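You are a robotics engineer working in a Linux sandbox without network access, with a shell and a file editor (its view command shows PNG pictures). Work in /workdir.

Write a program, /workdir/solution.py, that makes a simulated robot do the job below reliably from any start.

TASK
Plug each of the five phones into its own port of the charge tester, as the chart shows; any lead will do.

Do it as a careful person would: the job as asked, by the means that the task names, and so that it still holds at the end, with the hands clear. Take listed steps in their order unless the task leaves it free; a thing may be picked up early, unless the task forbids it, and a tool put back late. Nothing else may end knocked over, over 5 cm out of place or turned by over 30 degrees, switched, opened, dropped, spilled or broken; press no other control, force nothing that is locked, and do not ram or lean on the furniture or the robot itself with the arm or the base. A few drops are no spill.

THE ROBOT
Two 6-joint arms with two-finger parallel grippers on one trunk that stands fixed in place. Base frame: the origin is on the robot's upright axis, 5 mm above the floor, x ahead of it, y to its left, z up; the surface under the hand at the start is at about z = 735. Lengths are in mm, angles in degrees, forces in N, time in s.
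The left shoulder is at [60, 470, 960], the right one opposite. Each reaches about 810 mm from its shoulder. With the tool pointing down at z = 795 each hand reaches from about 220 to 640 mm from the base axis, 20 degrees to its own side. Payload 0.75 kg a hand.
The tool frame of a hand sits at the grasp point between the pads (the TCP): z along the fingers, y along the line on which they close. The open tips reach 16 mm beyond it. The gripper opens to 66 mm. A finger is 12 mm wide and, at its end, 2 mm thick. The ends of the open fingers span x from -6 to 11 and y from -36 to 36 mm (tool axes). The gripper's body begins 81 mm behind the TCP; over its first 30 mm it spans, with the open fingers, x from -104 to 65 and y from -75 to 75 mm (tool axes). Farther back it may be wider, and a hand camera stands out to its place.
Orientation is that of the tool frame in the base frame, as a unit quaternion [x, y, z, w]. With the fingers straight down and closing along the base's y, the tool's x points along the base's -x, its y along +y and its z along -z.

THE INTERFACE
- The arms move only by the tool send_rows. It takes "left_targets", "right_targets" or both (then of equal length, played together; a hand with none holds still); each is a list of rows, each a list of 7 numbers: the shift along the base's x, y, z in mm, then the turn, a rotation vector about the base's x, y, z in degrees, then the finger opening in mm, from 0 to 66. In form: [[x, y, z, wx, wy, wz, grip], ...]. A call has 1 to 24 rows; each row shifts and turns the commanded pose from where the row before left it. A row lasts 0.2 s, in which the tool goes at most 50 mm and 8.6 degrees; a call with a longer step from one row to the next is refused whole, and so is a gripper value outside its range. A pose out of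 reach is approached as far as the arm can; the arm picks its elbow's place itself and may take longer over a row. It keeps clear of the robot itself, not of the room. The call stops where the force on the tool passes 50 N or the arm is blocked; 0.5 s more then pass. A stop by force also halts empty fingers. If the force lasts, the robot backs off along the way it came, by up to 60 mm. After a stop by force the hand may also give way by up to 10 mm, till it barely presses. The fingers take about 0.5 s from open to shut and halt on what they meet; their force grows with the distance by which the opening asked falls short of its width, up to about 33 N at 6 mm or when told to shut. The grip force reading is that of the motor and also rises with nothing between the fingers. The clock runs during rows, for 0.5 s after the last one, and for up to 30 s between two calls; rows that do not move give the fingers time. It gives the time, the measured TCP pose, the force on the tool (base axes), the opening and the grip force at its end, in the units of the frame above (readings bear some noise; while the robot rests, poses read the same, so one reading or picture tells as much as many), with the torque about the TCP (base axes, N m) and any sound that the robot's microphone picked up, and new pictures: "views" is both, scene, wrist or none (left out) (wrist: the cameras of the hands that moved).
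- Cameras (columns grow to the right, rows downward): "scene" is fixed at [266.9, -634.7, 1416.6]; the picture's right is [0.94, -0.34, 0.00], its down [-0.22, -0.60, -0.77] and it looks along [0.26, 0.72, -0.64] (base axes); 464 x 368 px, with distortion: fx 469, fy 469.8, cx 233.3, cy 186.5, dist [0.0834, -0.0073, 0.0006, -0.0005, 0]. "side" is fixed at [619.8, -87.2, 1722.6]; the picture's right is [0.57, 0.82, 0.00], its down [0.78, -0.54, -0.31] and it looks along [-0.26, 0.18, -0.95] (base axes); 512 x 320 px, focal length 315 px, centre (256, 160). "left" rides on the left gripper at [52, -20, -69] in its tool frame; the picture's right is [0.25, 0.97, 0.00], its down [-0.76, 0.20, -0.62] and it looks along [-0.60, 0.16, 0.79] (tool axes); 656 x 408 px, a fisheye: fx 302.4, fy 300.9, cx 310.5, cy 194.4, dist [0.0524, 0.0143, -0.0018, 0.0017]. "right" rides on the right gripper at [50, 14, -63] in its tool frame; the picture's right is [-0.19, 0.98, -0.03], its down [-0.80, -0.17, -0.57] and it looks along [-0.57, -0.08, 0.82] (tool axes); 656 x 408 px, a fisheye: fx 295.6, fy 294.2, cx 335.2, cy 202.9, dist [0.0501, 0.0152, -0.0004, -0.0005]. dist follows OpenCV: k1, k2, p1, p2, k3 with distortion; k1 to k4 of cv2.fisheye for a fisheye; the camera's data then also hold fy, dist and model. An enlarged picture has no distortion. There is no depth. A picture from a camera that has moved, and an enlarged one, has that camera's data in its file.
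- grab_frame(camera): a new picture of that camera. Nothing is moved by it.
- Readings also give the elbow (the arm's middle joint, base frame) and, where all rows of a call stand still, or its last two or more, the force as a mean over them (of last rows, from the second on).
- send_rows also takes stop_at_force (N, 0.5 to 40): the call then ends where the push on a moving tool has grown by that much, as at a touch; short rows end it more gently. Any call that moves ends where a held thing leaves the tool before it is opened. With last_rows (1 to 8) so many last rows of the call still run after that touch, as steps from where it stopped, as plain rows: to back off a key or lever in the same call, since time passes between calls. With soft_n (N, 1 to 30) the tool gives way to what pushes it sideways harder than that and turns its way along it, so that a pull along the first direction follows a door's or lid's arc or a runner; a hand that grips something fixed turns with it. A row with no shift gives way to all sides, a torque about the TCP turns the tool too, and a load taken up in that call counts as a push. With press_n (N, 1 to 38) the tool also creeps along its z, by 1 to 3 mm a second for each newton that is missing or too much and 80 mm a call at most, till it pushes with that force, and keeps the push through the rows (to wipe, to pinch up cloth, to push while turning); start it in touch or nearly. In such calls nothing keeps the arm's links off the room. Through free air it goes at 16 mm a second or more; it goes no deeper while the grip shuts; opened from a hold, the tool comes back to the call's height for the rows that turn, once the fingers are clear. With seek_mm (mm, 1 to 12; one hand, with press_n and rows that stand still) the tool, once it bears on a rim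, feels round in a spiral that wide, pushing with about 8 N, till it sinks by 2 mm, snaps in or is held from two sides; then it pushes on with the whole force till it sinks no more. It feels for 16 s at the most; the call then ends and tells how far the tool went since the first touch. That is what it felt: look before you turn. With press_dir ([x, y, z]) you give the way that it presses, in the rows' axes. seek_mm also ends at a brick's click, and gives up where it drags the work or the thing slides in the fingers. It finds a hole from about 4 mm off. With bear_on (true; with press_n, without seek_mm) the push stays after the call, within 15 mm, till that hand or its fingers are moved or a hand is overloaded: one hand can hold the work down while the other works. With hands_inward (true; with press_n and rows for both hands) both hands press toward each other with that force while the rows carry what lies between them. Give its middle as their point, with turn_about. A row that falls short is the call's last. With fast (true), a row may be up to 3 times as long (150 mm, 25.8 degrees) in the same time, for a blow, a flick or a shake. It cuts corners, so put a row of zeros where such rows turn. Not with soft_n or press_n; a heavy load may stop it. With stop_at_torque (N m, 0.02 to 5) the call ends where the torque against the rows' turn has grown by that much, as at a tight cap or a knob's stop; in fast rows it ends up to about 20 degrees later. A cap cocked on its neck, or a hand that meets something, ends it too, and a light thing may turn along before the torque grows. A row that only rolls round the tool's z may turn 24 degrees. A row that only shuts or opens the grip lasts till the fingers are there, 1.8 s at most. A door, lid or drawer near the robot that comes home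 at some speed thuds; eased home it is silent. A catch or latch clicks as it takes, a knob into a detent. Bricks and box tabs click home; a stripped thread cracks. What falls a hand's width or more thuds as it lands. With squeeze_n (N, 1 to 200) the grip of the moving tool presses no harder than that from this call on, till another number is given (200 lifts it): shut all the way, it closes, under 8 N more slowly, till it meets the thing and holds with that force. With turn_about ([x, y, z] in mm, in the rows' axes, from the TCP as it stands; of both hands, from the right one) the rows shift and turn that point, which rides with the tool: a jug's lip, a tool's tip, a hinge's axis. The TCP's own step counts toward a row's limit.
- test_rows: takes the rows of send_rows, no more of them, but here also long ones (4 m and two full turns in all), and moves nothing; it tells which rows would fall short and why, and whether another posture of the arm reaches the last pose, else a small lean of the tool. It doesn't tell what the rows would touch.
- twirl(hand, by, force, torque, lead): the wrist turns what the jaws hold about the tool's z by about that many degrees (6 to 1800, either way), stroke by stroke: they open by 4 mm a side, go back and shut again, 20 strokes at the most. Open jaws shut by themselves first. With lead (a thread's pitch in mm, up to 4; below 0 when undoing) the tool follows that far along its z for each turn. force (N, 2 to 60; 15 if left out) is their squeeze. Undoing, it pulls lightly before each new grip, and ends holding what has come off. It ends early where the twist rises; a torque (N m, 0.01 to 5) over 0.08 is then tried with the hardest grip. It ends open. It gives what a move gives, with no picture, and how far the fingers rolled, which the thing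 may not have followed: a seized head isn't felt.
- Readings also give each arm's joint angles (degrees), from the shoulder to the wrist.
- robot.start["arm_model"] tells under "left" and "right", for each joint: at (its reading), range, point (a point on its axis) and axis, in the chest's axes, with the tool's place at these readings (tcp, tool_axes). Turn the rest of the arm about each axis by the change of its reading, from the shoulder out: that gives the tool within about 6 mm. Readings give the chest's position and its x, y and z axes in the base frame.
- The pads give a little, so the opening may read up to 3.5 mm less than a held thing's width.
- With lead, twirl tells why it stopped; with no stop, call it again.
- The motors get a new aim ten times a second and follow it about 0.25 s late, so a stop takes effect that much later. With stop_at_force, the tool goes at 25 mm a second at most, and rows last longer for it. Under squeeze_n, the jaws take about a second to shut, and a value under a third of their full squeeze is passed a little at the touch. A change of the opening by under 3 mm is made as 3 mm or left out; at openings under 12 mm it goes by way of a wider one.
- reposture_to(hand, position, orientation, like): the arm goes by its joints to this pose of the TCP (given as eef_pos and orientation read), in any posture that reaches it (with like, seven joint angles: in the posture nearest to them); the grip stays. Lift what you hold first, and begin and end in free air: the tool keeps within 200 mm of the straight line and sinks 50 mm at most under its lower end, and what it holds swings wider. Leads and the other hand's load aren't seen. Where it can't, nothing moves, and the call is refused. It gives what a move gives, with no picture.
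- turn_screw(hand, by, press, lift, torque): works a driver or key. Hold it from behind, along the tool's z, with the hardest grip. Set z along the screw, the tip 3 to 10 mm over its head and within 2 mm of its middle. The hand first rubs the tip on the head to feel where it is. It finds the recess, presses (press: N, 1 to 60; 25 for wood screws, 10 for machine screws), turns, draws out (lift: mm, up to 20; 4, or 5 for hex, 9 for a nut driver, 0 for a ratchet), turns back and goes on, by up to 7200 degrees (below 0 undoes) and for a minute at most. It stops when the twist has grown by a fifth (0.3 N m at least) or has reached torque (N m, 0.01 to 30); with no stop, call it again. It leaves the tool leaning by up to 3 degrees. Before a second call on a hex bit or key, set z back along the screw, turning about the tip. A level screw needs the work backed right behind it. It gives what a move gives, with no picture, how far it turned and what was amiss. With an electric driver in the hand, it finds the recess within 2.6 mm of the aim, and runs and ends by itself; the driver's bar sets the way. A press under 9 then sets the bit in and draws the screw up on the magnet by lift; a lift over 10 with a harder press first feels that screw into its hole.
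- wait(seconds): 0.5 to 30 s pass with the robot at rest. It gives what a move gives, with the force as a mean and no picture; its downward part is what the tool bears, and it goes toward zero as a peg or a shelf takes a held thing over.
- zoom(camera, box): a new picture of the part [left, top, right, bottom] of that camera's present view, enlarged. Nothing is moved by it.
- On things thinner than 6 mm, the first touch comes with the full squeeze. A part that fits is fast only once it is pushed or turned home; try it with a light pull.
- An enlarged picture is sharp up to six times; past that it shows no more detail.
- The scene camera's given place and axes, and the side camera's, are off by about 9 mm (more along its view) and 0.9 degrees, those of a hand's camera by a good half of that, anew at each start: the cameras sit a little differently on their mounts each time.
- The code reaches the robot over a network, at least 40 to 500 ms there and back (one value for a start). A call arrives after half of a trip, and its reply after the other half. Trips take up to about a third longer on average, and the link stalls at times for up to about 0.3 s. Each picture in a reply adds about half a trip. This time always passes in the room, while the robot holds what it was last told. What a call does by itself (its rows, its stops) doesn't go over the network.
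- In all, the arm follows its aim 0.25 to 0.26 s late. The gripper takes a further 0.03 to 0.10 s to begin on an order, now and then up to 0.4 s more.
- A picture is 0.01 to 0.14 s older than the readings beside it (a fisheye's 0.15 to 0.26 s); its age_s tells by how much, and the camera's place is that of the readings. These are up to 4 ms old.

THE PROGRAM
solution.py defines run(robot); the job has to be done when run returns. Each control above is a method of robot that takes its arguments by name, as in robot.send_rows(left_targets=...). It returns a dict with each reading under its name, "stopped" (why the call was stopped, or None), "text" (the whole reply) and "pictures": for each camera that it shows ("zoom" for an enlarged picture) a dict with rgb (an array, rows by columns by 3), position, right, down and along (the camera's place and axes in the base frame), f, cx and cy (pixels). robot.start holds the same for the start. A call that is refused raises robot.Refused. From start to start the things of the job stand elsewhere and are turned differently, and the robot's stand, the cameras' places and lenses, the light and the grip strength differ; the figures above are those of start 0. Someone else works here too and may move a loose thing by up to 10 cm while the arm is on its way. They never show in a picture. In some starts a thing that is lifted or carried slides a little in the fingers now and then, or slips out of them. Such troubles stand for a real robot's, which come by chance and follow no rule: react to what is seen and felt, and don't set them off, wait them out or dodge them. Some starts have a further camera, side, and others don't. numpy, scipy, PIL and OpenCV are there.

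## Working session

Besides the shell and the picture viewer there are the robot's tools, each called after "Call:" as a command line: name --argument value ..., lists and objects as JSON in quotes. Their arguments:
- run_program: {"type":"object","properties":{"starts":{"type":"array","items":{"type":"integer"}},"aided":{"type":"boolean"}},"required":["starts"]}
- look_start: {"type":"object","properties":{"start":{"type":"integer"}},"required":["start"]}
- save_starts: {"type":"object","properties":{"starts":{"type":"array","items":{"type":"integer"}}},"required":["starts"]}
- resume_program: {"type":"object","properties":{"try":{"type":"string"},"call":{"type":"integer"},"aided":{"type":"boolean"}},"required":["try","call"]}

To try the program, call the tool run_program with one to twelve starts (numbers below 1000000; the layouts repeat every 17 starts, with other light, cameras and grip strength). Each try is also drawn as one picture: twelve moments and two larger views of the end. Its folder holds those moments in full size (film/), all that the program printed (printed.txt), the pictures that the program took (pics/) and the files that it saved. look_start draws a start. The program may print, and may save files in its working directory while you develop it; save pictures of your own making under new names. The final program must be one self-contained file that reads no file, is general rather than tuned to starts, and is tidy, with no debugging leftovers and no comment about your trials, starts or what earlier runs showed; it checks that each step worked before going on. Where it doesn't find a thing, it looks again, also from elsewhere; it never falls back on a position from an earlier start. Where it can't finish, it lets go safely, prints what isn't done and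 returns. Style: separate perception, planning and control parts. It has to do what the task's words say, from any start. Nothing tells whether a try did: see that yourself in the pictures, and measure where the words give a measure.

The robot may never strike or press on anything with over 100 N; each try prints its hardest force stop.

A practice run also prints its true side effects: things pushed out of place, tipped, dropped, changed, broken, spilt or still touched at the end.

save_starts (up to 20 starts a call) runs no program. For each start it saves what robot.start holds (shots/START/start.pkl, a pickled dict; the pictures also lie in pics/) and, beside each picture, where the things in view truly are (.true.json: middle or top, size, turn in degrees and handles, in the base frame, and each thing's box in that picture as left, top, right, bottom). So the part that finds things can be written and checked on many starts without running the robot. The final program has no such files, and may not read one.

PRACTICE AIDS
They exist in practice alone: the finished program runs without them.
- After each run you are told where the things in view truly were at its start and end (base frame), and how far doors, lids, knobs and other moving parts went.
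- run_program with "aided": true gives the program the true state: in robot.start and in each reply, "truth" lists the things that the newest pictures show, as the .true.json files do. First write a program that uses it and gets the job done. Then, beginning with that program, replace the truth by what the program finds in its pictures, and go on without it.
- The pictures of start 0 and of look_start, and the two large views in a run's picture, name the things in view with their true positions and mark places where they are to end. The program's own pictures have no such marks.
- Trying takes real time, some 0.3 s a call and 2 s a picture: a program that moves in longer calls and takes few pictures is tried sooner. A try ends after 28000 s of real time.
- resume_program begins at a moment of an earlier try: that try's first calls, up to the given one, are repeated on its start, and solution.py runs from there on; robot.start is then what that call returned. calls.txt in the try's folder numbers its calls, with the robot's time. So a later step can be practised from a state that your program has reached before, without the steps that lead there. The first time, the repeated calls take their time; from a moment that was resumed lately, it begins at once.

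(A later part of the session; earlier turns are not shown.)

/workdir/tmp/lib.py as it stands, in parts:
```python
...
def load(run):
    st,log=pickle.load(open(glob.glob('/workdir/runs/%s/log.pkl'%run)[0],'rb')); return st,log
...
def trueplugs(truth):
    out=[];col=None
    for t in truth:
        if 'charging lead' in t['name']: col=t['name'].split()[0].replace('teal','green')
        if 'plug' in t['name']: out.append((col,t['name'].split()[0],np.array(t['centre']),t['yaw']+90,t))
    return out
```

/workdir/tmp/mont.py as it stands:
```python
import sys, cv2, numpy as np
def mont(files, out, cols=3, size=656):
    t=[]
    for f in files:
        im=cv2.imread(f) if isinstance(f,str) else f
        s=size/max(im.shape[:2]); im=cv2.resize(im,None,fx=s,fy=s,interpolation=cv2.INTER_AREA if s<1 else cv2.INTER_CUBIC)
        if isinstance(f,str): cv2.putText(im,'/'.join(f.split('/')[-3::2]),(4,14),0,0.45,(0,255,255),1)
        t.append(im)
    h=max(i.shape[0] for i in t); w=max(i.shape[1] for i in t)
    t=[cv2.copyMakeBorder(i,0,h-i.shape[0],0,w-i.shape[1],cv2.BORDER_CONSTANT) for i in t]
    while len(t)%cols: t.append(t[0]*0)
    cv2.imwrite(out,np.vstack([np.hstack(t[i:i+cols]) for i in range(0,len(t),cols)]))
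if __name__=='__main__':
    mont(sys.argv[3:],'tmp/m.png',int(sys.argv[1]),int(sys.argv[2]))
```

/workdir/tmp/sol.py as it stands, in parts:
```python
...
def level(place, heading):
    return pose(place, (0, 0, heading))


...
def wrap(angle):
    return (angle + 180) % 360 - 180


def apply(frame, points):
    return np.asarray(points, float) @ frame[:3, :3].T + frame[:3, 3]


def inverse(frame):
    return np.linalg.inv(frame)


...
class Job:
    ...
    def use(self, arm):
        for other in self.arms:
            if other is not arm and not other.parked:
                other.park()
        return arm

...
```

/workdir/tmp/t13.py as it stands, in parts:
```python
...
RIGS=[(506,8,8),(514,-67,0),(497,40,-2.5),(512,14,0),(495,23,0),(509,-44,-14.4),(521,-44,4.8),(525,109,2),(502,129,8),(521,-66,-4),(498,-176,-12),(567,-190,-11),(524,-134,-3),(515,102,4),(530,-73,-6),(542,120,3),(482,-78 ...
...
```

```bash
cd /workdir && cat src/h_handle.py src/i_job.py dev/debug.py dev/e12.py mk.sh
```

```text
# ======================================================================================================================
# Control: handling a plug
# ======================================================================================================================

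PAD_GIVE = 1.15


class Grasp:
    """Takes a plug off the table and keeps track of its pose in the fingers."""

    def __init__(self, arm, rig, pinch):
        self.arm, self.rig, self.pinch, self.plug = arm, rig, pinch, pinch.plug
        self.hold = None

    def sight(self, views, spread):
        views.append(self.arm.look(self.plug.place, 80))
        fit = fit_plug(views, self.arm.width, self.plug, self.plug.frame, spread)
        if fit.quality < 0.33:
            raise NotThere(f"the {self.plug} is not where it was seen")
        self.plug.frame = fit.frame

    def land(self):
        """Set the open fingers down on the table to either side of the plug."""
        arm, table, views = self.arm, self.rig.table, []
        arm.opening = self.pinch.opening
        arm.move(raised(self.pinch.landing(table), 80), raised(self.pinch.landing(table), 50))
        self.sight(views, [3, 3, 0.5, 2, 2, 4, 0.005])
        glide = Glide(arm, (0, 0, -1))
        glide.back_off(self.pinch.landing(table), 30)
        glide.advance(self.pinch.landing(table), -17)
        glide.correct(0.8)
        self.sight(views, [1, 1, 1, 3, 3, 1, 0.005])
        landing = self.pinch.landing(table)
        glide.advance(landing, -11, rows=3)
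        glide.correct(0.5)
        glide.advance(landing, 1.2)
        if apply(arm.tool, CORNER)[2] > max(table + 2.5, self.plug.place[2] + 0.5):
            raise Trouble(f"a finger did not get down beside the {self.plug}")

    def close(self):
        self.arm.grip(0)
        excess = self.arm.width + PAD_GIVE - self.pinch.width
        if not -2 < excess < (0.8 if self.pinch.part == "body" else 1.8):
            raise Trouble(f"the fingers closed to {self.arm.width} mm, which is not the {self.plug}")
        if self.plug.kind is SLIM and self.pinch.part == "body":
            self.rig.slim_scales += [(self.arm.width + PAD_GIVE) / (2 * SLIM.plug.half[1])] * 2
            self.plug.scale = self.rig.scale(SLIM)
        seen = inverse(self.arm.tool) @ self.plug.frame
        pitch = -np.degrees(np.arcsin(self.plug.frame[2, 0]))
        self.hold = inverse(self.pinch.tool(np.eye(4))) @ pose(turn=(0, pitch, 0))
        self.hold[[0, 2], 3] = seen[[0, 2], 3]

    def lift(self):
        """Draw the plug out from under whatever hangs over it, and raise it."""
        behind = apply(inverse(self.rig.frame), self.plug.place)[0]
        drawn = pose(-self.rig.frame[:3, 0] * max(behind + 60, 10)) @ self.arm.tool
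        self.arm.move(raised(self.arm.tool, 5), raised(drawn, 12), raised(drawn, 58), step=12)

    def take(self):
        self.land()
        self.close()
        self.lift()

    def check(self, view):
        """See how the plug lies in the fingers now."""
        hold = find_held_plug(view, self.arm.width, self.plug, self.hold)
        if hold is None or self.arm.width < self.pinch.width - 3.5:
            raise Trouble(f"the {self.plug} has slipped in the fingers")
        self.hold = hold

    def lay_down(self, rest):
        down = raised(self.pinch.tool(rest), 1.5)
        self.arm.move(raised(down, 56), step=18)
        self.arm.move(down, step=8)
        self.plug.frame = rest

    def let_go(self):
        arm = self.arm
        if arm.opening == 0:
            arm.grip(max(arm.width, self.pinch.width) + 7)
        self.hold = None
        back = -arm.tool[:3, 2]
        arm.send([(*back * 8, 0, 0, 0)] * 3 + [(*back * 6 + (0, 0, 12), 0, 0, 0)] * 3 + [np.zeros(6)] * 2)


class Insertion:
    """Finds a socket's mouth with the nose of a held plug, and presses the plug home."""
    OFFSETS = grid(np.arange(-3, 3.1, 0.2), np.arange(-3, 3.1, 0.2))
    CATCH = 0.95

    def __init__(self, grasp, socket):
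        self.grasp, self.arm, self.socket = grasp, grasp.arm, socket
        self.mouth, self.touched = socket.frame.copy(), False
        self.length = socket.kind.plug.nose[0] * grasp.plug.scale
        self.glide = Glide(self.arm, socket.frame[:3, 0], self.tip[:3, 3])
        self.odds = (1 + (self.OFFSETS ** 2 / (0.8, 1.2)).sum(1)) ** -3.0

    @property
    def tip(self):
        return self.grasp.hold @ pose((self.socket.kind.plug.reach * self.grasp.plug.scale, 0, 0))

    @property
    def offset(self):
        """Where the nose's tip is, seen from the mouth."""
        return (inverse(self.mouth) @ self.arm.tool @ self.tip)[:3, 3]

    def tool_at(self, *offset):
        return self.mouth @ pose(offset) @ inverse(self.tip)

    def lookout(self):
        """The tool's pose from which the camera sees most of the socket between the fingers."""
        rim = apply(self.mouth, self.socket.kind.rim.lines[0] * 1.5)
        return min((self.tool_at(-15, aside, -2) for aside in range(-9, 10)),
                   key=lambda tool: Fingers(self.arm.width).hide(self.arm.mount[:3, 3], apply(inverse(tool), rim)).sum())

    def sight(self):
        """Measure the plug and the mouth in one picture. A phone may have slid along its rack."""
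        view = self.arm.look(apply(self.arm.tool @ self.grasp.hold, (5, 0, 1)), 60)
        self.grasp.check(view)
        fit = find_socket(view, replace(self.socket, frame=self.mouth), self.grasp.plug.scale, self.arm.width, 1.5, 0.45)
        if fit and self.socket.kind is SLIM and (self.touched or abs(fit.place[2] - self.mouth[2, 3]) > 0.9):
            self.mouth[:3, 3] = view.on_level(view.project(fit.place), self.mouth[2, 3])
        elif fit:
            self.mouth[:3, 3] = fit.place
        return fit is not None

    def catches(self, offset):
        return 1 / (1 + (np.abs(self.OFFSETS - offset).max(1) / self.CATCH) ** 6)

    def touch(self):
        """Set the nose on the spot where the mouth most likely is."""
        aim = max(self.OFFSETS, key=lambda offset: self.catches(offset) @ self.odds)
        target = self.tool_at(0, *aim)
        self.glide.back_off(target, 16)
        for distance, share in ((-8, 0.8), (-3.5, 0.5)):
            self.glide.advance(target, distance)
            self.glide.correct(share)
        self.glide.advance(target, 1.5)
        self.touched = True
        return target

    def press(self, target, least):
        """Push on, the harder the deeper the nose is, until the plug snaps home. Tells whether it did."""
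        slack = max(0, apply(inverse(self.mouth), self.socket.frame[:3, 3])[0])
        force, (depth, *entry) = 2, self.offset
        while not self.arm.snapped and force <= max(least, np.interp(depth - slack, (1, 2.4, 2.8), (6, 10, 32))):
            self.glide.advance(target, depth + 2.5, force=force)
            gain, depth = self.offset[0] - depth, self.offset[0]
            force += 4 * (gain < 1.2)
            if depth > slack + self.length + 6 or np.abs(self.offset[1:] - entry).max() > 3:
                break
        home = self.arm.snapped or (force > 30 and depth > slack + self.length - 1)
        if self.arm.snapped:
            self.glide.advance(target, depth + 1, rows=2, force=force + 2)
        self.odds *= 1 - 0.85 * self.catches(self.offset[1:])
        self.glide.advance(target, self.offset[0])
        return home

    def carry_out(self):
        self.arm.move(self.tool_at(-38, 0, 22), step=18)
        self.arm.move(raised(self.lookout(), 12), self.lookout(), step=10)
        self.sight()
        for attempt in range(9):
            target = self.touch()
            if self.press(target, 14 if attempt % 3 == 2 else 0):
                return
            self.glide.back_off(target, 4, rows=8)
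            self.arm.move(self.tool_at(-12, 0, 0), self.lookout(), step=4)
            self.sight()
        raise Trouble(f"the {self.grasp.plug} does not go into {self.socket.name}")


def sight_seat(arm, rig, socket):
    """The fit of the plug in a socket, or None."""
    place = apply(socket.frame, (-15, 0, 0))
    face(arm, place, heading_of(socket.frame), 25, 50, 20)
    return find_seated_plug(arm.look(place, 70), socket, rig.scale(socket.kind))


# ======================================================================================================================
# The job
# ======================================================================================================================

class Job:
    MOST_STEPS = 60

    def __init__(self, arms):
        self.arms = arms
        self.rig, colours = survey(arms)
        order = match_colours(sight_chart(arms, self.rig), [colours[phone] for phone in self.rig.phones])
        self.pairs = [(port, self.rig.phones[index]) for port, index in zip(self.rig.ports, order)]
        for port, phone in self.pairs:
            phone.name = f"the phone for {port.name}"
        self.bench = Bench(self.rig)
        self.planner = Planner(arms, self.rig, self.bench, self.pairs)
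        self.steps = self.sweeps = 0

    @property
    def empty_sockets(self):
        return [socket for pair in self.pairs for socket in pair if not socket.lead]

    def use(self, arm):
        for other in self.arms:
            if other is not arm and not other.parked:
                other.park()
        return arm

    def look_at(self, place, height=270):
        arm = self.use(self.planner.arms_for(place)[0])
        arm.opening = 66
        place = np.r_[place[:2], self.rig.table]
        self.bench.take_in(look_down(arm, place, height, 120), arm.width, place)

    def sweep(self):
        """Look over the table before the rig, each time from other places."""
        behind, first, height = ((-85, 10, 290), (-170, 60, 290), (-50, 50, 230), (-130, -40, 240))[self.sweeps % 4]
        self.sweeps += 1
        for across in np.arange(self.rig.span[0] + first, self.rig.span[1] + 60, 120):
            self.look_at(apply(self.rig.frame, (behind, across, 0)), height)

    def next_step(self):
        """The best step, planned on new pictures of the places that it touches."""
        while step := self.planner.next_step():
            places = [step.pinch.plug.place] + ([] if step.rest is None else [step.rest[:3, 3]])
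            stale = [place for place in places if not self.bench.is_fresh(place)]
            if not stale:
                break
            self.look_at(stale[0])
        return step

    def put_back(self, grasp, socket):
        """Lay a plug that is still in the fingers on a free spot."""
        if grasp.hold is not None and grasp.arm.width > 2:
            grasp.arm.send([(*self.rig.frame[:3, 0] * -3, 0, 0, 0)] * 8 + [np.zeros(6)] * 2)
            grasp.plug.frame = grasp.arm.tool @ grasp.hold
            for _, rest in self.planner.resting_places(grasp.plug, socket):
                if grasp.arm.model.reaches(raised(grasp.pinch.tool(rest), 60), grasp.pinch.tool(rest)):
                    return grasp.lay_down(rest)

    def carry_out(self, step):
        arm, plug = self.use(step.arm), step.pinch.plug
        grasp = Grasp(arm, self.rig, step.pinch)
        self.steps += 1
        self.bench.watched.clear()
        try:
            grasp.take()
            if step.rest is None:
                Insertion(grasp, step.socket).carry_out()
            else:
                grasp.lay_down(step.rest)
                self.planner.failures[str(plug), step.pinch.part] += 0.3
        except Trouble as trouble:
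            print(f"Trying anew, since {trouble}.")
            self.planner.failures[str(plug), step.pinch.part] += 1
            if isinstance(trouble, NotThere):
                self.bench.mistaken.append(plug.place)
            with contextlib.suppress(Trouble):
                self.put_back(grasp, step.socket)
            grasp.let_go()
            arm.park()
        else:
            grasp.let_go()
            if step.rest is None and sight_seat(arm, self.rig, step.socket):
                step.socket.lead = plug.colour
                self.bench.candidates.remove(plug)

    def inspect(self):
        """Look at every plug that was put in, and take note of those that have come out."""
        for socket in sorted(self.rig.sockets, key=lambda socket: socket.frame[1, 3]):
            if socket.lead:
                arm = self.use(self.planner.arms_for(socket.frame[:3, 3])[0])
                if not sight_seat(arm, self.rig, socket):
                    socket.lead = None

    def finish(self):
        self.sweep()
        while self.empty_sockets and self.steps < self.MOST_STEPS and self.sweeps < 10:
            step = self.next_step()
            if step:
                self.carry_out(step)
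            else:
                self.sweep()
            if not self.empty_sockets:
                self.inspect()




# ---- debugging layer
import pickle, time, traceback, sys
np.set_printoptions(precision=2, suppress=True, linewidth=220)
LOG = []
def nview(): return sum(l['kind'] == 'view' for l in LOG)
def truth_near(p):
    T=[t for t in SPY.truth or [] if 'plug' in t['name']]
    if not T: return ''
    t=min(T,key=lambda t:np.linalg.norm(np.array(t['centre'])-p)); return t['name'][:4],t['centre'],t['yaw']+90,t['tilt']
def hook(owner, name):
    def deco(f):
        if owner is None:
            old = globals()[name]; globals()[name] = lambda *a, **k: f(old, *a, **k)
        else:
            old = getattr(owner, name); setattr(owner, name, lambda *a, **k: f(old, *a, **k))
    return deco
@hook(Arm, 'send')
def _(old, self, rows, **k):
    try: return old(self, rows, **k)
    finally: LOG.append(dict(kind='send', h=self.name, q=self.angles.copy(), aim=self.aim, width=self.width, snap=self.snapped))
@hook(Arm, 'look')
def _(old, self, place, half):
    v = old(self, place, half); v.index = nview()
    LOG.append(dict(kind='view', h=self.name, q=self.angles.copy(), png=cv2.imencode('.jpg', v.rgb.astype(np.uint8), [cv2.IMWRITE_JPEG_QUALITY, 97, cv2.IMWRITE_JPEG_SAMPLING_FACTOR, cv2.IMWRITE_JPEG_SAMPLING_FACTOR_444])[1], f=v.focal, c=v.centre,
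                    camera=v.camera, tool=v.tool, width=self.width, tag=sys._getframe(2).f_code.co_name, truth=SPY.truth, place=np.array(place), index=v.index, call=SPY.calls))
    return v
def logfit(what, v, plug, frame, **k): LOG.append(dict(kind='fit', what=what, view=v.index, k=plug.kind.name, col=plug.colour, frame=frame.copy(), scale=plug.scale, **k))
def rel(a, b): return difference(inverse(a) @ b, np.eye(4))
@hook(None, 'find_plugs')
def _(old, v, *a):
    P = old(v, *a)
    for p in P: logfit('top', v, p, p.frame, text='%s %.2f' % (p.colour[:3], p.merit), merit=p.merit)
    print('  top', v.index, ' '.join('%s-%s:%.2f' % (p.colour[:3], p.kind.name[0], p.merit) for p in P)); return P
@hook(None, 'fit_plug')
def _(old, views, opening, plug, frame, spread):
    fit = old(views, opening, plug, frame, spread); SPY.fits.append(fit)
    if sys._getframe(2).f_code.co_name == 'sight':
        logfit('lying', views[-1], plug, fit.frame, text='%.2f' % fit.quality, q=fit.quality); print('   lying', views[-1].index, 'q %.2f s %.3f' % (fit.quality, fit.scale), rel(frame, fit.frame))
    return fit
@hook(None, 'find_held_plug')
def _(old, v, opening, plug, hold):
    SPY.fits = []; h = old(v, opening, plug, hold); q = max(f.quality for f in SPY.fits)
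    logfit('held', v, plug, v.tool @ (hold if h is None else h), prior=v.tool @ hold, text='%.2f' % q, q=q)
    print('   held', v.index, 'q %.2f/%d' % (q, len(SPY.fits)), None if h is None else rel(hold, h), truth_near(v.tool[:3, 3])); return h
@hook(None, 'find_seated_plug')
def _(old, v, socket, scale):
    fit = old(v, socket, scale); home = socket.frame @ pose((-socket.kind.plug.half[0] * scale, 0, 0))
    logfit('seated', v, Plug(socket.kind, str(socket.lead), home, scale), fit.frame if fit else home, home=home)
    print('   seat', v.index, socket.name, fit and 'q %.2f %s' % (fit.quality, rel(home, fit.frame)[:3])); return fit
@hook(Grasp, 'land')
def _(old, g):
    try: old(g)
    finally: print('   landed %.1f' % (apply(g.arm.tool, CORNER)[2] - g.rig.table), 'miss', (inverse(g.plug.frame)[:3, :3] @ (apply(g.arm.tool, CORNER) - apply(g.pinch.landing(g.rig.table), CORNER)))[:2], 'plug z %.1f' % (g.plug.place[2] - g.plug.half[2] - g.rig.table))
@hook(Grasp, 'close')
def _(old, g):
    try: old(g)
    finally: print('   width', g.arm.width, 'excess %.2f' % (g.arm.width + PAD_GIVE - g.pinch.width))
@hook(Insertion, 'sight')
def _(old, s):
    m = s.mouth.copy(); r = old(s); print('   mouth', r, rel(m, s.mouth)[:3]); return r
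@hook(Insertion, 'touch')
def _(old, s):
    SPY.ins = s; SPY.trail = []; t = old(s); print('   touch aim', (inverse(s.mouth) @ t @ s.tip)[1:3, 3], ' '.join(SPY.trail)); SPY.trail = []; return t
@hook(Insertion, 'press')
def _(old, s, *a):
    SPY.ins = s; SPY.trail = []; r = None
    try: r = old(s, *a); return r
    finally: print('   press', r, ' '.join(SPY.trail)); SPY.ins = None
@hook(Glide, 'advance')
def _(old, g, *a, **k):
    old(g, *a, **k)
    if SPY.ins: SPY.trail.append(('%dN' % k['force'] if k.get('force') else '') + '(%.1f %.1f %.1f)' % tuple(SPY.ins.offset) + '*' * g.arm.snapped)
@hook(Job, 'carry_out')
def _(old, job, s):
    p = s.pinch; SPY.ins = None
    print('STEP', job.steps, 'call', SPY.calls, p.plug, 'at', p.plug.place[:2].round(), round(heading_of(p.plug.frame)), s.arm.name, p.part, round(p.along), 'lean', p.lean * p.facing, 'gaps', p.gaps.round(1), 'cost %.1f' % s.cost, '->',
          s.socket.name if s.rest is None else 'REST %s %d' % (s.rest[:2, 3].round(), heading_of(s.rest)))
    old(job, s)
class Spy:
    def __init__(s, robot): s.robot = robot; s.start = robot.start; s.Refused = robot.Refused; s.truth = robot.start.get('truth'); s.last = robot.start; s.calls = 0; s.ins = None; s.fits = []
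    def __getattr__(s, name):
        def call(**k):
            r = getattr(s.robot, name)(**k); s.calls += 1
            if r.get('truth'): s.truth = r['truth']
            if 'left_eef_pos' in r: s.last = r
            extra = [l for l in r['text'].split('\n') if name not in ('zoom', 'grab_frame') and not l.startswith(('t:', 'left_', 'right_', 'chest', 'stops so')) and 'joints allow' not in l and l != 'heard: snap']
            if extra: print('   [call %d]' % s.calls, extra)
            return r
        return call
def run(robot):
    global SPY
    SPY = Spy(robot); t = time.time()
    try: body(SPY)
    except Exception: traceback.print_exc(file=sys.stdout)
    finally: pickle.dump(({k: v for k, v in robot.start.items() if k != 'pictures'}, LOG), open('log.pkl', 'wb'))
    print('calls', SPY.calls, 'real %.0f cpu %.0f sim %.0f' % (time.time() - t, time.process_time(), SPY.last['t']))
    print(' ' * 3000)
def body(robot):
    arms=[Arm(robot,'left'),Arm(robot,'right')]
    for a in arms: a.park()
    job=Job(arms); rig=job.rig
    print('rig',rig.values[:7],'table %.1f'%rig.table,'chart',[int(apply(inverse(rig.frame),p.frame[:3,3])[1]) for _,p in job.pairs])
    LOG.append(dict(kind='rig',values=rig.values,errors=[a.model.errors for a in arms],mounts=[a.mount for a in arms]))
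    job.finish()
    for a in arms: a.park()
    print('RESULT empty',[s.name for s in job.empty_sockets],'steps',job.steps,'sweeps',job.sweeps,[(a.lead,b.lead) for a,b in job.pairs])
#!/bin/bash
cd /workdir
if [ -z "$1" ]; then cat src/[a-z]_*.py > solution.py; else cat src/[a-y]_*.py dev/debug.py dev/$1.py > solution.py; fi
python3 -m py_compile solution.py && wc -l solution.py
```

```bash
cd /workdir && cat tmp/lib.py tmp/sub.py tmp/t12.py tmp/t17.py tmp/fits.py tmp/views.py; sed -n 1,40p tmp/t13.py; ls runs runs/014_start0 shots
```

```text
import pickle,sys,glob,time
sys.path.insert(0,'/workdir/tmp')
from mont import mont
import types
_src=''.join(open(f).read() for f in sorted(glob.glob('/workdir/src/[a-y]_*.py')))
open('/workdir/tmp/sol.py','w').write(_src)
from sol import *
import sol
np.set_printoptions(precision=2,suppress=True,linewidth=200)
def picview(pic):
    T=np.eye(4); T[:3,:3]=np.array([pic['right'],pic['down'],pic['along']]).T; T[:3,3]=pic['position']
    return View(pic,T)
def bgr(view,gamma=1): return np.ascontiguousarray((255*(view.rgb[:,:,::-1]/255)**gamma).astype(np.uint8))
def draw(im,view,shape,frame,scale=1,col=(0,0,255),text=None):
    px=view.trace(shape,frame,scale)[1]
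    for u,v in px: cv2.circle(im,(int(round(u*8)),int(round(v*8))),6,col,-1,cv2.LINE_AA,3)
    if text: cv2.putText(im,text,(int(px[:,0].max())+2,int(px[:,1].mean())),0,.45,col,1,cv2.LINE_AA)
def load(run):
    st,log=pickle.load(open(glob.glob('/workdir/runs/%s/log.pkl'%run)[0],'rb')); return st,log
def logview(l,model=None):
    v=View(dict(rgb=cv2.imdecode(l['png'],1),f=l['f'],cx=l['c'][0],cy=l['c'][1]),l['camera'],l['tool'])
    if model is not None:
        v.tool=model.tool(l['q']); v.camera=v.tool@inverse(l['tool'])@l['camera']
    return v
class Fake:
    def __init__(s,st,log,h):
        s.name=h; s.side=1 if h=='left' else -1; s.chain=Chain(st['arm_model'][h],np.array([0,0,960.])); s.model=TrueArm(s.chain)
        s.L=[l for l in log if l['kind']=='view' and l['h']==h]; s.i=0; s.angles=s.L[0]['q']; s.mount=inverse(s.L[0]['tool'])@s.L[0]['camera']; s.width=66
    tool=property(lambda s:s.model.tool(s.angles))
    def move(s,*a,**k): pass
    park=grip=move
    def look(s,place,half):
        l=s.L[s.i]; s.i+=1; s.angles=l['q']; s.width=l['width']; v=logview(l); v.tool=s.tool; v.camera=s.tool@s.mount; v.l=l; return v
def resid(rig): return np.array([ (lambda T,a:T[:3,:3]@a.T@a@(apply(inverse(T),s.frame[:3,3])-e))(m.tool(q),unit(a)) for m,q,s,e,a in rig.sightings])
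def logrig(st,log):
    r=[l for l in log if l['kind']=='rig'][0]; M=[TrueArm(Chain(st['arm_model'][h],np.array([0,0,960.]))) for h in ('left','right')]
    for m,e in zip(M,r['errors']): m.errors=e
    rig=Rig(M,np.array([0,1,0.]),np.zeros(3)); [rig.add_phone(0) for _ in range(5)]; rig.values=r['values']; rig.lay_out(); return rig
def trueplugs(truth):
    out=[];col=None
    for t in truth:
        if 'charging lead' in t['name']: col=t['name'].split()[0].replace('teal','green')
        if 'plug' in t['name']: out.append((col,t['name'].split()[0],np.array(t['centre']),t['yaw']+90,t))
    return out
def sub(f,a,b,n=1):
    f='/workdir/'+f; s=open(f).read(); assert s.count(a)>=1,('missing',a); assert n==0 or s.count(a)==n,('count',s.count(a),a); open(f,'w').write(s.replace(a,b))
from lib import *
import json
def things(s):
    T={}
    for f in sorted(glob.glob('/workdir/shots/%d/pics/*.true.json'%s)):
        col=None
        t=json.load(open(f))
        for x in (t if isinstance(t,list) else t['things']):
            if 'centre' in x: T[(x['name'],tuple(x['centre']))]=x
    return list(T.values())
def rigof(s):
    T=things(s); t=[x for x in T if 'tester' in x['name']][0]
    h=t['yaw']+90; P=[x for x in T if 'cased' in x['name']]
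    return t,P,T
if __name__=='__main__':
  st,log=load('014_start0')
  M=[TrueArm(Chain(st['arm_model'][h],np.array([0,0,960.]))) for h in ('left','right')]
  print(M[0].chain.limits.T); print(M[0].chain.points, M[0].chain.zero)
  TrueArm.LEAST_ELBOW=2
  for s in range(17):
    t,P,T=rigof(s)
    if s==0: print(t)
    h=wrap(t['yaw']+90); h=h if abs(h)<45 else wrap(t['yaw'])
    F=level(t['centre'],h)@pose((-min(t['size'][:2])/2,0,0)); F[2,3]=t['foot_top_z'][0]+42
    out=[]
    for a in (300,219,137,64,32,0,-32,-64,-136,-217):
        best=[]
        for l in (28,38):
            e=[]
            for m in M:
                p=m.path(m.chain.zero,[F@hand_pose((-12+(4 if abs(a)>100 else 0),a,-4),0,l)],60)
                e.append(p[-1][2] if p else 0)
            best.append(e)
        b=np.array(best); i=b.max(0).argmax()
        out.append('%s%3d/%-3d'%('LR'[i],b[0,i],b[1,i]) if b.max()<60 else '%s       '%('LR'[i] if b.max(0).min()<29 else 'B'))
    print('%2d'%s,F[:2,3].round(),'%3d'%h,''.join(out))
from lib import *
CORD_STEP=8
def follow_cord(view, opening, start, heights):
    """Points along a cord, CORD_STEP apart and at given heights, from a pose at its sleeve's end backwards."""
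    own = np.median(view.colours(apply(start, grid(np.arange(-6, 6), (-0.5, 0.5), (0,)))), 0)
    tolerance = 0.45 * np.linalg.norm(table_colour(view, start[:3, 3]-start[:3,0]*30) - own) + 22
    turns = np.array([-32, -21, -12, -5, 0, 5, 12, 21, 32])
    paths, headings, merits = start[None, None, :3, 3], np.array([heading_of(start) + 180]), np.zeros(1)
    for height in heights:
        paths, merits = np.repeat(paths, len(turns), 0), np.add.outer(merits, -(turns / 60) ** 2).ravel()
        headings = np.add.outer(headings, turns).ravel()
        along, across = rotation(np.outer(headings, (0, 0, 1)))[:, None].transpose(3, 0, 1, 2)[:2]
        middle = paths[:, -1:] * (1, 1, 0) + (0, 0, height) + along * np.linspace(2, CORD_STEP, 4)[:, None]
        normals = doubled(unit(view.project(middle[:, -1]) - view.project(middle[:, 0])))
        sides = np.minimum(*(-(sample(view.edges(2), view.project(middle + across * side)) * normals[:, None]).sum(2) for side in (1.8, -1.8)))
        likeness = np.exp(-np.sum((view.colours(middle) - own) ** 2, 2) / tolerance ** 2)
        merits = merits + (likeness * (0.2 + 2 * sides.clip(0)) * view.shows(middle)).mean(1)
        best = np.argsort(-merits)
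        best = best[np.sort(np.unique(np.c_[middle[best, -1] // 1.5, headings[best] // 10], axis=0, return_index=True)[1])[:150]]
        paths, headings, merits = np.concatenate([paths, middle[:, -1:]], 1)[best], headings[best], merits[best]
    return paths[0],merits[0]/len(heights)
ims=[]
for run,idx in (('014_start0',(37,38,78,91,98,107)),('014_start35',(38,107,108,172)),('014_start45',(37,125))):
  st,log=load(run); V=[l for l in log if l['kind']=='view']; rig=logrig(st,log)
  for i in idx:
    while V[i]['tag']!='look_down': i+=1
    v=logview(V[i]); im=bgr(v,.75)
    def show(P,m,c):
        for u in v.project(P): cv2.circle(im,tuple(u.astype(int).tolist()),3,c,-1)
        cv2.putText(im,'%.2f'%m,tuple(v.project(P[0]).astype(int).tolist()),0,.6,c,2)
    for l in log:
        if l['kind']=='fit' and l['view']==i and l.get('merit',0)>.3:
            K=WIDE if l['k']=='wide' else SLIM; t=time.time()
            show(*follow_cord(v,66,l['frame']@pose((-K.plug.half[0]-8,0,0)),[rig.table+2.5]*20),(0,0,255)); t=time.time()-t
        if l['kind']=='fit' and l['what']=='seated' and l['view']<i and in_sight(v,apply(l['frame'],[(-20,0,0),(-30,0,0)]),66).all():
            s=np.arange(1,21)*8/150; show(*follow_cord(v,66,l['frame']@pose((-20,0,0)),rig.table+2+39*(1-s.clip(0,1))**3*(1+3*s)),(0,160,255))
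    cv2.putText(im,'%d'%i,(5,25),0,.8,(0,0,255),2); ims.append(im)
print(t)
mont(ims,'/workdir/tmp/m.png',4,480)
# usage: fits.py run what [cols size] [first last]
from lib import *
run,what=sys.argv[1:3]; st,log=load(run); V=[l for l in log if l['kind']=='view']; ims=[]
sel=[int(a) for a in sys.argv[5:]]
for l in log:
    if l['kind']=='fit' and l['what'] in what.split(',') and (not sel or l['view'] in sel):
        v=logview(V[l['view']]); K=WIDE if l['k']=='wide' else SLIM; im=bgr(v,.7)
        sh=BehindFingers(K.plug,l['frame'],v,V[l['view']]['width']); _,px,_,w=v.trace(sh,l['frame'],l['scale'])
        for (u,vv),ww in zip(px,w):
            if ww>w.max()*.03: cv2.circle(im,(int(u*8),int(vv*8)),9,(0,0,255),-1,cv2.LINE_AA,3)
        cv2.putText(im,'%d %s %s'%(l['view'],l['col'],l['k']),(5,25),0,.8,(0,0,255),2); ims.append(im)
mont(ims,'tmp/m.png',int(sys.argv[3]),int(sys.argv[4])); print(len(ims),im.shape)
# usage: views.py run cols size idx...
from lib import *
st,log=load(sys.argv[1]); V=[l for l in log if l['kind']=='view']; ims=[]
for i in map(int,sys.argv[4:]):
    v=logview(V[i]); im=bgr(v,.75)
    for l in log:
        if l['kind']=='fit' and l['view']==V[i]['index']:
            K=WIDE if l['k']=='wide' else SLIM; draw(im,v,K.plug,l['frame'],l['scale'],text=l.get('text'))
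    cv2.putText(im,'%d %s %s'%(V[i]['index'],V[i]['h'],V[i]['tag']),(5,25),0,.8,(0,0,255),2); ims.append(im)
mont(ims,'tmp/m.png',int(sys.argv[2]),int(sys.argv[3]))
from t12 import *
RIGS=[(506,8,8),(514,-67,0),(497,40,-2.5),(512,14,0),(495,23,0),(509,-44,-14.4),(521,-44,4.8),(525,109,2),(502,129,8),(521,-66,-4),(498,-176,-12),(567,-190,-11),(524,-134,-3),(515,102,4),(530,-73,-6),(542,120,3),(482,-78,-15)]
if __name__=='__main__':
  st,log=load('014_start0')
  M=[TrueArm(Chain(st['arm_model'][h],np.array([0,0,960.]))) for h in ('left','right')]
  TrueArm.LEAST_ELBOW=2
  for s,(x,y,h) in enumerate(RIGS):
    F=level((x,y,780),h); out=[]
    for a in (300,219,137,64,32,0,-32,-64,-136,-217):
        b=np.array([[(lambda p:min(p[-1][2],22+67-p[-1][1]) if p else 0)(m.path(m.chain.zero,[F@hand_pose((-12+(4 if abs(a)>100 else 0),a,-4),0,l)],60)) for m in M] for l in (28,38,45)])
        i=b.max(0).argmax(); o=b[:,1-i]
        out.append('%-12s'%('%s%s'%('LR'[i],'%d/%d/%d'%tuple(b[:,i]) if b[0,i]<36 else '')+('+%d'%o[1] if o[1]>0 else '')))
    print('%2d'%s,''.join(out))
runs:
002_start0
003_start0
004_start0
005_start0
006_start0
006_start1
006_start2
007_start17
007_start22
007_start25
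007_start28
007_start31
008_start0
009_start0
009_start20
009_start26
010_start0
011_start39
011_start42
011_start45
012_start35
012_start36
012_start38
012_start40
012_start41
012_start45
013_start0
013_start35
014_start0
014_start35
014_start45
015_start45
016_start35

runs/014_start0:
calls.txt
film
film.png
log.pkl
pics
printed.txt
solution.py

shots:
0
1
10
11
12
13
14
15
16
2
3
4
5
6
7
8
9
```

View /workdir/runs/014_start0/film.png

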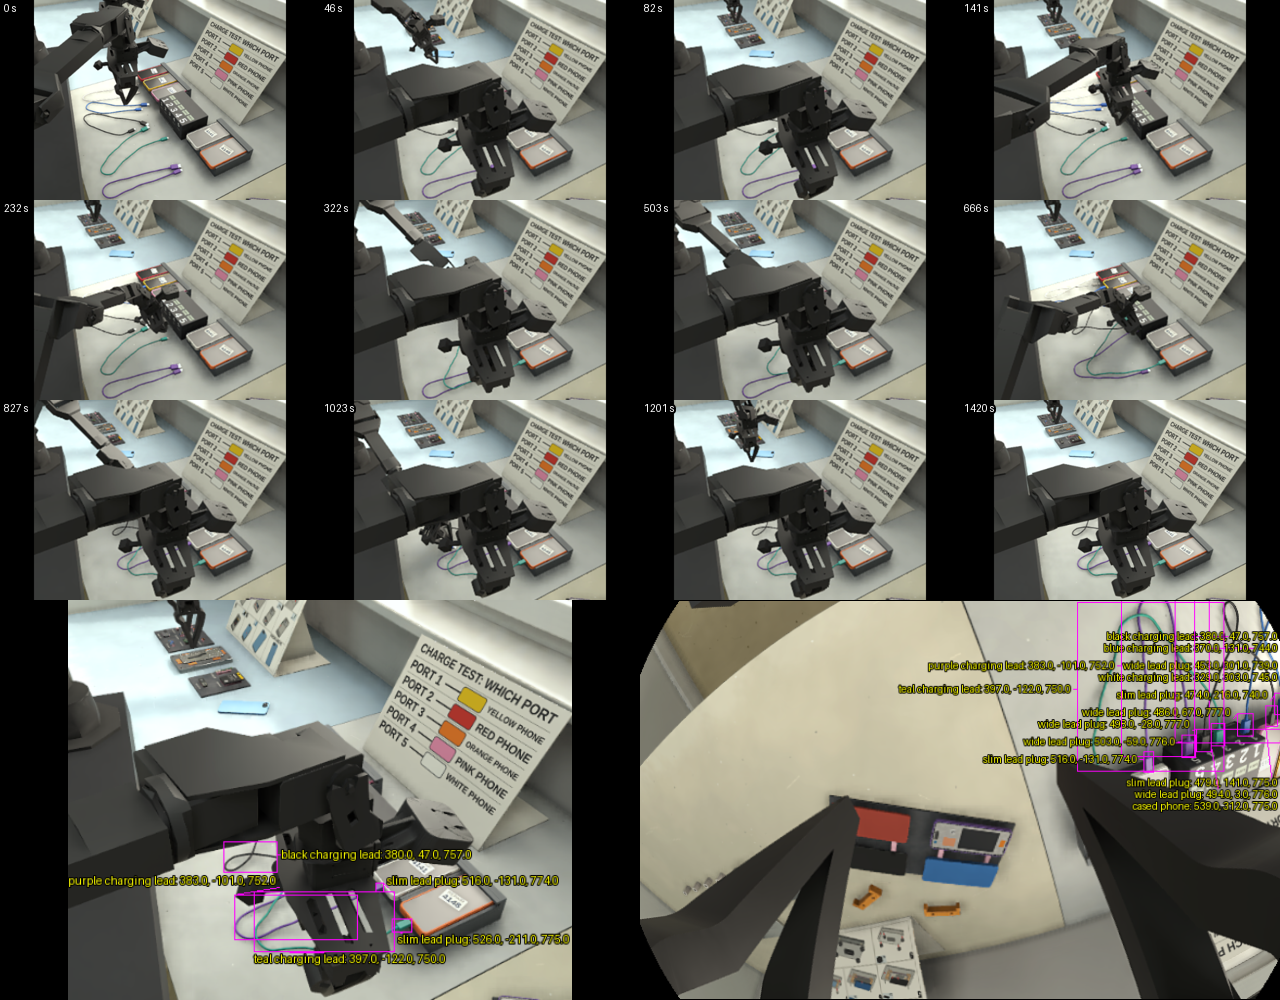

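```bash
cd /workdir && cat > tmp/t20.py <<'E'
from lib import *
for run in ('014_start0','014_start35','014_start45'):
    st,log=load(run); V=[l for l in log if l['kind']=='view']
    print(run,[v['index'] for v in V if v['tag']=='look_down'][:40])
E
python tmp/t20.py; grep -h -E "^STEP|Trying|RESULT" runs/014_start0/printed.txt | cut -c1-170 | head -40
```

```text
014_start0 [34, 35, 36, 37, 38, 39, 44, 49, 50, 55, 60, 61, 66, 69, 70, 73, 78, 83, 88, 89, 90, 91, 92, 93, 94, 95, 98, 99, 102, 103, 106, 107, 110, 111, 114, 115, 121, 122, 123, 124]
014_start35 [34, 35, 36, 37, 38, 39, 40, 45, 50, 51, 52, 57, 62, 63, 64, 67, 72, 73, 76, 79, 84, 85, 89, 90, 91, 94, 97, 98, 101, 104, 105, 106, 107, 108, 113, 114, 117, 120, 123, 124]
014_start45 [38, 39, 40, 41, 42, 43, 48, 53, 58, 63, 64, 67, 68, 69, 72, 73, 74, 79, 80, 81, 84, 85, 88, 89, 92, 93, 94, 97, 98, 101, 102, 105, 106, 109, 110, 113, 116, 121, 122, 125]
STEP 0 call 104 blue slim plug at [419. 133.] -16 left body -3 lean 28 gaps [15.8 16. ] cost 0.0 -> the phone for port 1
STEP 1 call 135 green slim plug at [464. -51.] 0 right body -3 lean 28 gaps [16. 16.] cost 0.0 -> the phone for port 3
STEP 2 call 168 black slim plug at [364.  29.] 12 left body -3 lean 28 gaps [16. 16.] cost 0.0 -> the phone for port 4
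STEP 3 call 197 white slim plug at [438. 238.] 3 left body -3 lean 34 gaps [16.  11.9] cost 0.0 -> the phone for port 2
STEP 4 call 231 green wide plug at [422.  15.] 50 right body -3 lean 28 gaps [16. 16.] cost 0.0 -> port 3
STEP 5 call 263 black wide plug at [420.  54.] -67 left body -4 lean 15 gaps [16. 16.] cost 3.0 -> REST [394.  13.] 8
STEP 6 call 282 black wide plug at [402.   9.] -53 left sleeve -23 lean 15 gaps [16. 16.] cost 3.0 -> REST [375. -26.] 8
STEP 7 call 302 black wide plug at [368. -46.] -57 right body -3 lean 22 gaps [16. 16.] cost 0.8 -> port 4
STEP 8 call 329 purple wide plug at [ 455. -172.] -9 right body -3 lean 28 gaps [16.   1.6] cost 7.8 -> port 5
STEP 9 call 358 purple slim plug at [ 479. -199.] -3 right body -3 lean 10 gaps [16.   4.3] cost 3.6 -> the phone for port 5
STEP 10 call 401 blue wide plug at [456. 149.] -32 left sleeve -23 lean 15 gaps [16.   1.2] cost 11.0 -> REST [375. 144.] 8
STEP 11 call 418 blue wide plug at [409. 102.] -54 left nose 15 lean 15 gaps [16. 16.] cost 3.0 -> REST [414.  52.] 8
STEP 12 call 437 blue wide plug at [417.  56.] -35 left nose 15 lean 15 gaps [16. 16.] cost 3.8 -> REST [373. -14.] 8
STEP 13 call 459 blue wide plug at [373. -10.] -40 right nose 15 lean 15 gaps [16. 16.] cost 4.5 -> REST [323. -21.] 8
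Trying anew, since the right arm was stopped: stopped in row 8 (right hand): the held thing left the tool; the commanded pose is now the measured one.
STEP 14 call 477 blue wide plug at [368. -12.] -49 right nose 15 lean 15 gaps [16. 16.] cost 7.0 -> REST [325. -33.] 8
STEP 15 call 494 blue wide plug at [344. -41.] -28 left body -3 lean 28 gaps [16.   2.4] cost 6.7 -> port 1
RESULT empty ['port 2'] steps 16 sweeps 10 [('blue', 'blue'), (None, 'white'), ('green', 'green'), ('black', 'black'), ('purple', 'purple')]
```

```bash
cd /workdir && python tmp/views.py 014_start0 3 520 34 35 36 37 38 39 && cat > tmp/t21.py <<'E'
from t13 import *
import matplotlib; matplotlib.use('Agg')
E
python tmp/t21.py; cat > tmp/t22.py <<'E'
from t13 import *
import json
for s in range(17):
    x,y,h=RIGS[s]; F=level((x,y,780),h); P={}
    for f in sorted(glob.glob('/workdir/shots/%d/pics/*.true.json'%s)):
        t=json.load(open(f)); t=t if isinstance(t,list) else t['things']
        for col,k,c,yaw,tt in trueplugs(t): P[tuple(c)]=(col,k,apply(inverse(F),c),wrap(yaw-h))
    print('%2d'%s,' '.join('%s%s(%d,%d,%d)'%((p[0] or '?')[:3],p[1][0].upper(),p[2][0],p[2][1],(p[3]+90)%180-90) for p in sorted(P.values(),key=lambda p:-p[2][1])))
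E
python tmp/t22.py
```

```text
 0 whiW(-8,298,-12) whiS(-35,235,-5) bluW(-35,149,-26) bluS(-69,133,-23) blaW(-82,51,-56) blaS(-138,38,4) greW(-92,22,6) greS(-53,-54,-8) purW(-77,-173,-18) purS(-80,-191,-4)
 1 whiS(-184,245,34) whiW(-116,226,-12) bluW(-10,216,3) bluS(-33,151,19) blaW(-87,89,29) blaS(-26,14,-9) greW(-52,-19,17) greS(-41,-62,17) purW(-35,-136,51) purS(-14,-182,12)
 2 whiW(-37,271,33) whiS(-145,221,52) bluW(-45,168,26) bluS(-38,105,-27) blaW(-97,65,26) blaS(-79,26,22) greW(-72,-42,-21) greS(-93,-81,-21) purW(-12,-130,-17) purS(-78,-232,-62)
 3 whiW(-5,346,48) whiS(2,253,46) bluS(-31,137,-1) bluW(-18,106,0) blaW(-95,57,-7) blaS(-88,12,-18) greW(-84,-21,-2) greS(-146,-131,17) purW(-20,-137,26) purS(0,-213,-38)
 4 whiS(-36,197,4) whiW(-9,187,9) bluS(-99,150,55) bluW(-134,137,7) blaS(-67,13,23) blaW(-52,1,24) greW(-45,-33,0) greS(-47,-77,0) purW(-60,-130,14) purS(-87,-204,4)
 5 whiW(-79,305,-27) whiS(-124,266,-32) blaW(-2,231,31) bluW(-128,157,-13) blaS(3,141,40) bluS(-125,89,23) greW(-107,-39,-20) greS(-53,-42,11) purW(-4,-207,-6) purS(14,-297,-1)
 6 whiW(-38,340,-21) whiS(-8,185,1) bluW(-21,162,6) bluS(-47,115,-41) blaW(-93,66,-28) greW(-29,26,25) blaS(-161,21,-31) greS(-36,-68,-27) purW(-62,-188,35) purS(-41,-312,-20)
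 7 whiS(-50,262,34) whiW(-87,256,53) bluW(-110,149,39) bluS(-51,92,-10) blaW(-92,28,-18) blaS(-49,-10,2) greW(-53,-30,-3) greS(-48,-101,-3) purS(-24,-127,-10) purW(-16,-153,-8)
 8 whiW(-44,247,37) whiS(-20,209,37) bluW(-25,127,20) bluS(-51,72,-22) blaW(-87,48,15) blaS(-101,4,14) greW(-51,-33,8) purW(-82,-60,0) greS(-47,-77,8) purS(-97,-113,-10)
 9 whiW(-149,243,-33) whiS(-106,238,-33) bluW(-19,139,10) blaW(-116,110,65) bluS(-68,49,-65) blaS(-110,-12,-11) greW(-71,-17,27) greS(-104,-127,-10) purW(-67,-154,37) purS(-47,-252,-6)
10 whiS(-91,227,-69) whiW(-110,206,-33) bluW(-47,175,5) bluS(-47,126,34) blaW(-107,30,19) blaS(-86,6,20) greW(-53,-40,7) greS(-51,-84,10) purW(-41,-127,5) purS(-18,-144,29)
11 whiW(-76,270,35) whiS(-41,241,0) bluW(-126,124,0) bluS(-131,108,-13) blaW(-75,64,-2) blaS(-79,20,-2) greW(-94,-2,40) greS(-55,-56,15) purW(-7,-173,-41) purS(-51,-235,-74)
12 whiW(-123,279,18) whiS(-135,234,2) bluW(-23,178,30) bluS(-46,94,-8) blaW(-62,70,-21) blaS(-23,19,-9) greW(-64,-50,-12) greS(-106,-109,-20) purW(-51,-187,36) purS(-44,-265,13)
13 whiW(-86,306,66) whiS(-17,301,47) bluW(-56,193,23) bluS(-41,152,22) blaW(-58,94,-22) blaS(-97,62,-30) greW(-62,17,-5) greS(-97,-23,0) purW(-16,-151,16) purS(-34,-184,9)
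14 whiW(-42,309,32) whiS(-15,219,-9) bluS(-142,133,2) bluW(-106,127,-36) blaW(-87,81,66) blaS(-69,30,-14) greW(-91,-34,-42) greS(-57,-107,-40) purS(-63,-186,31) purW(-96,-189,11)
15 whiW(-50,304,1) whiS(-54,233,35) bluW(-72,137,58) bluS(-97,128,-89) blaW(-83,55,55) blaS(-70,22,23) greW(-110,-25,-8) greS(-125,-60,-5) purW(-39,-131,-22) purS(-58,-171,-22)
16 whiW(-56,299,44) whiS(-67,236,46) bluW(-6,201,8) bluS(-34,79,-37) blaW(-74,15,-32) blaS(-141,-3,-39) greS(-30,-49,51) greW(-82,-61,-27) purW(-32,-112,19) purS(-70,-209,-33)Traceback (most recent call last):
  File "/workdir/tmp/t21.py", line 2, in <module>
    import matplotlib; matplotlib.use('Agg')
    ^^^^^^^^^^^^^^^^^
ModuleNotFoundError: No module named 'matplotlib'
```

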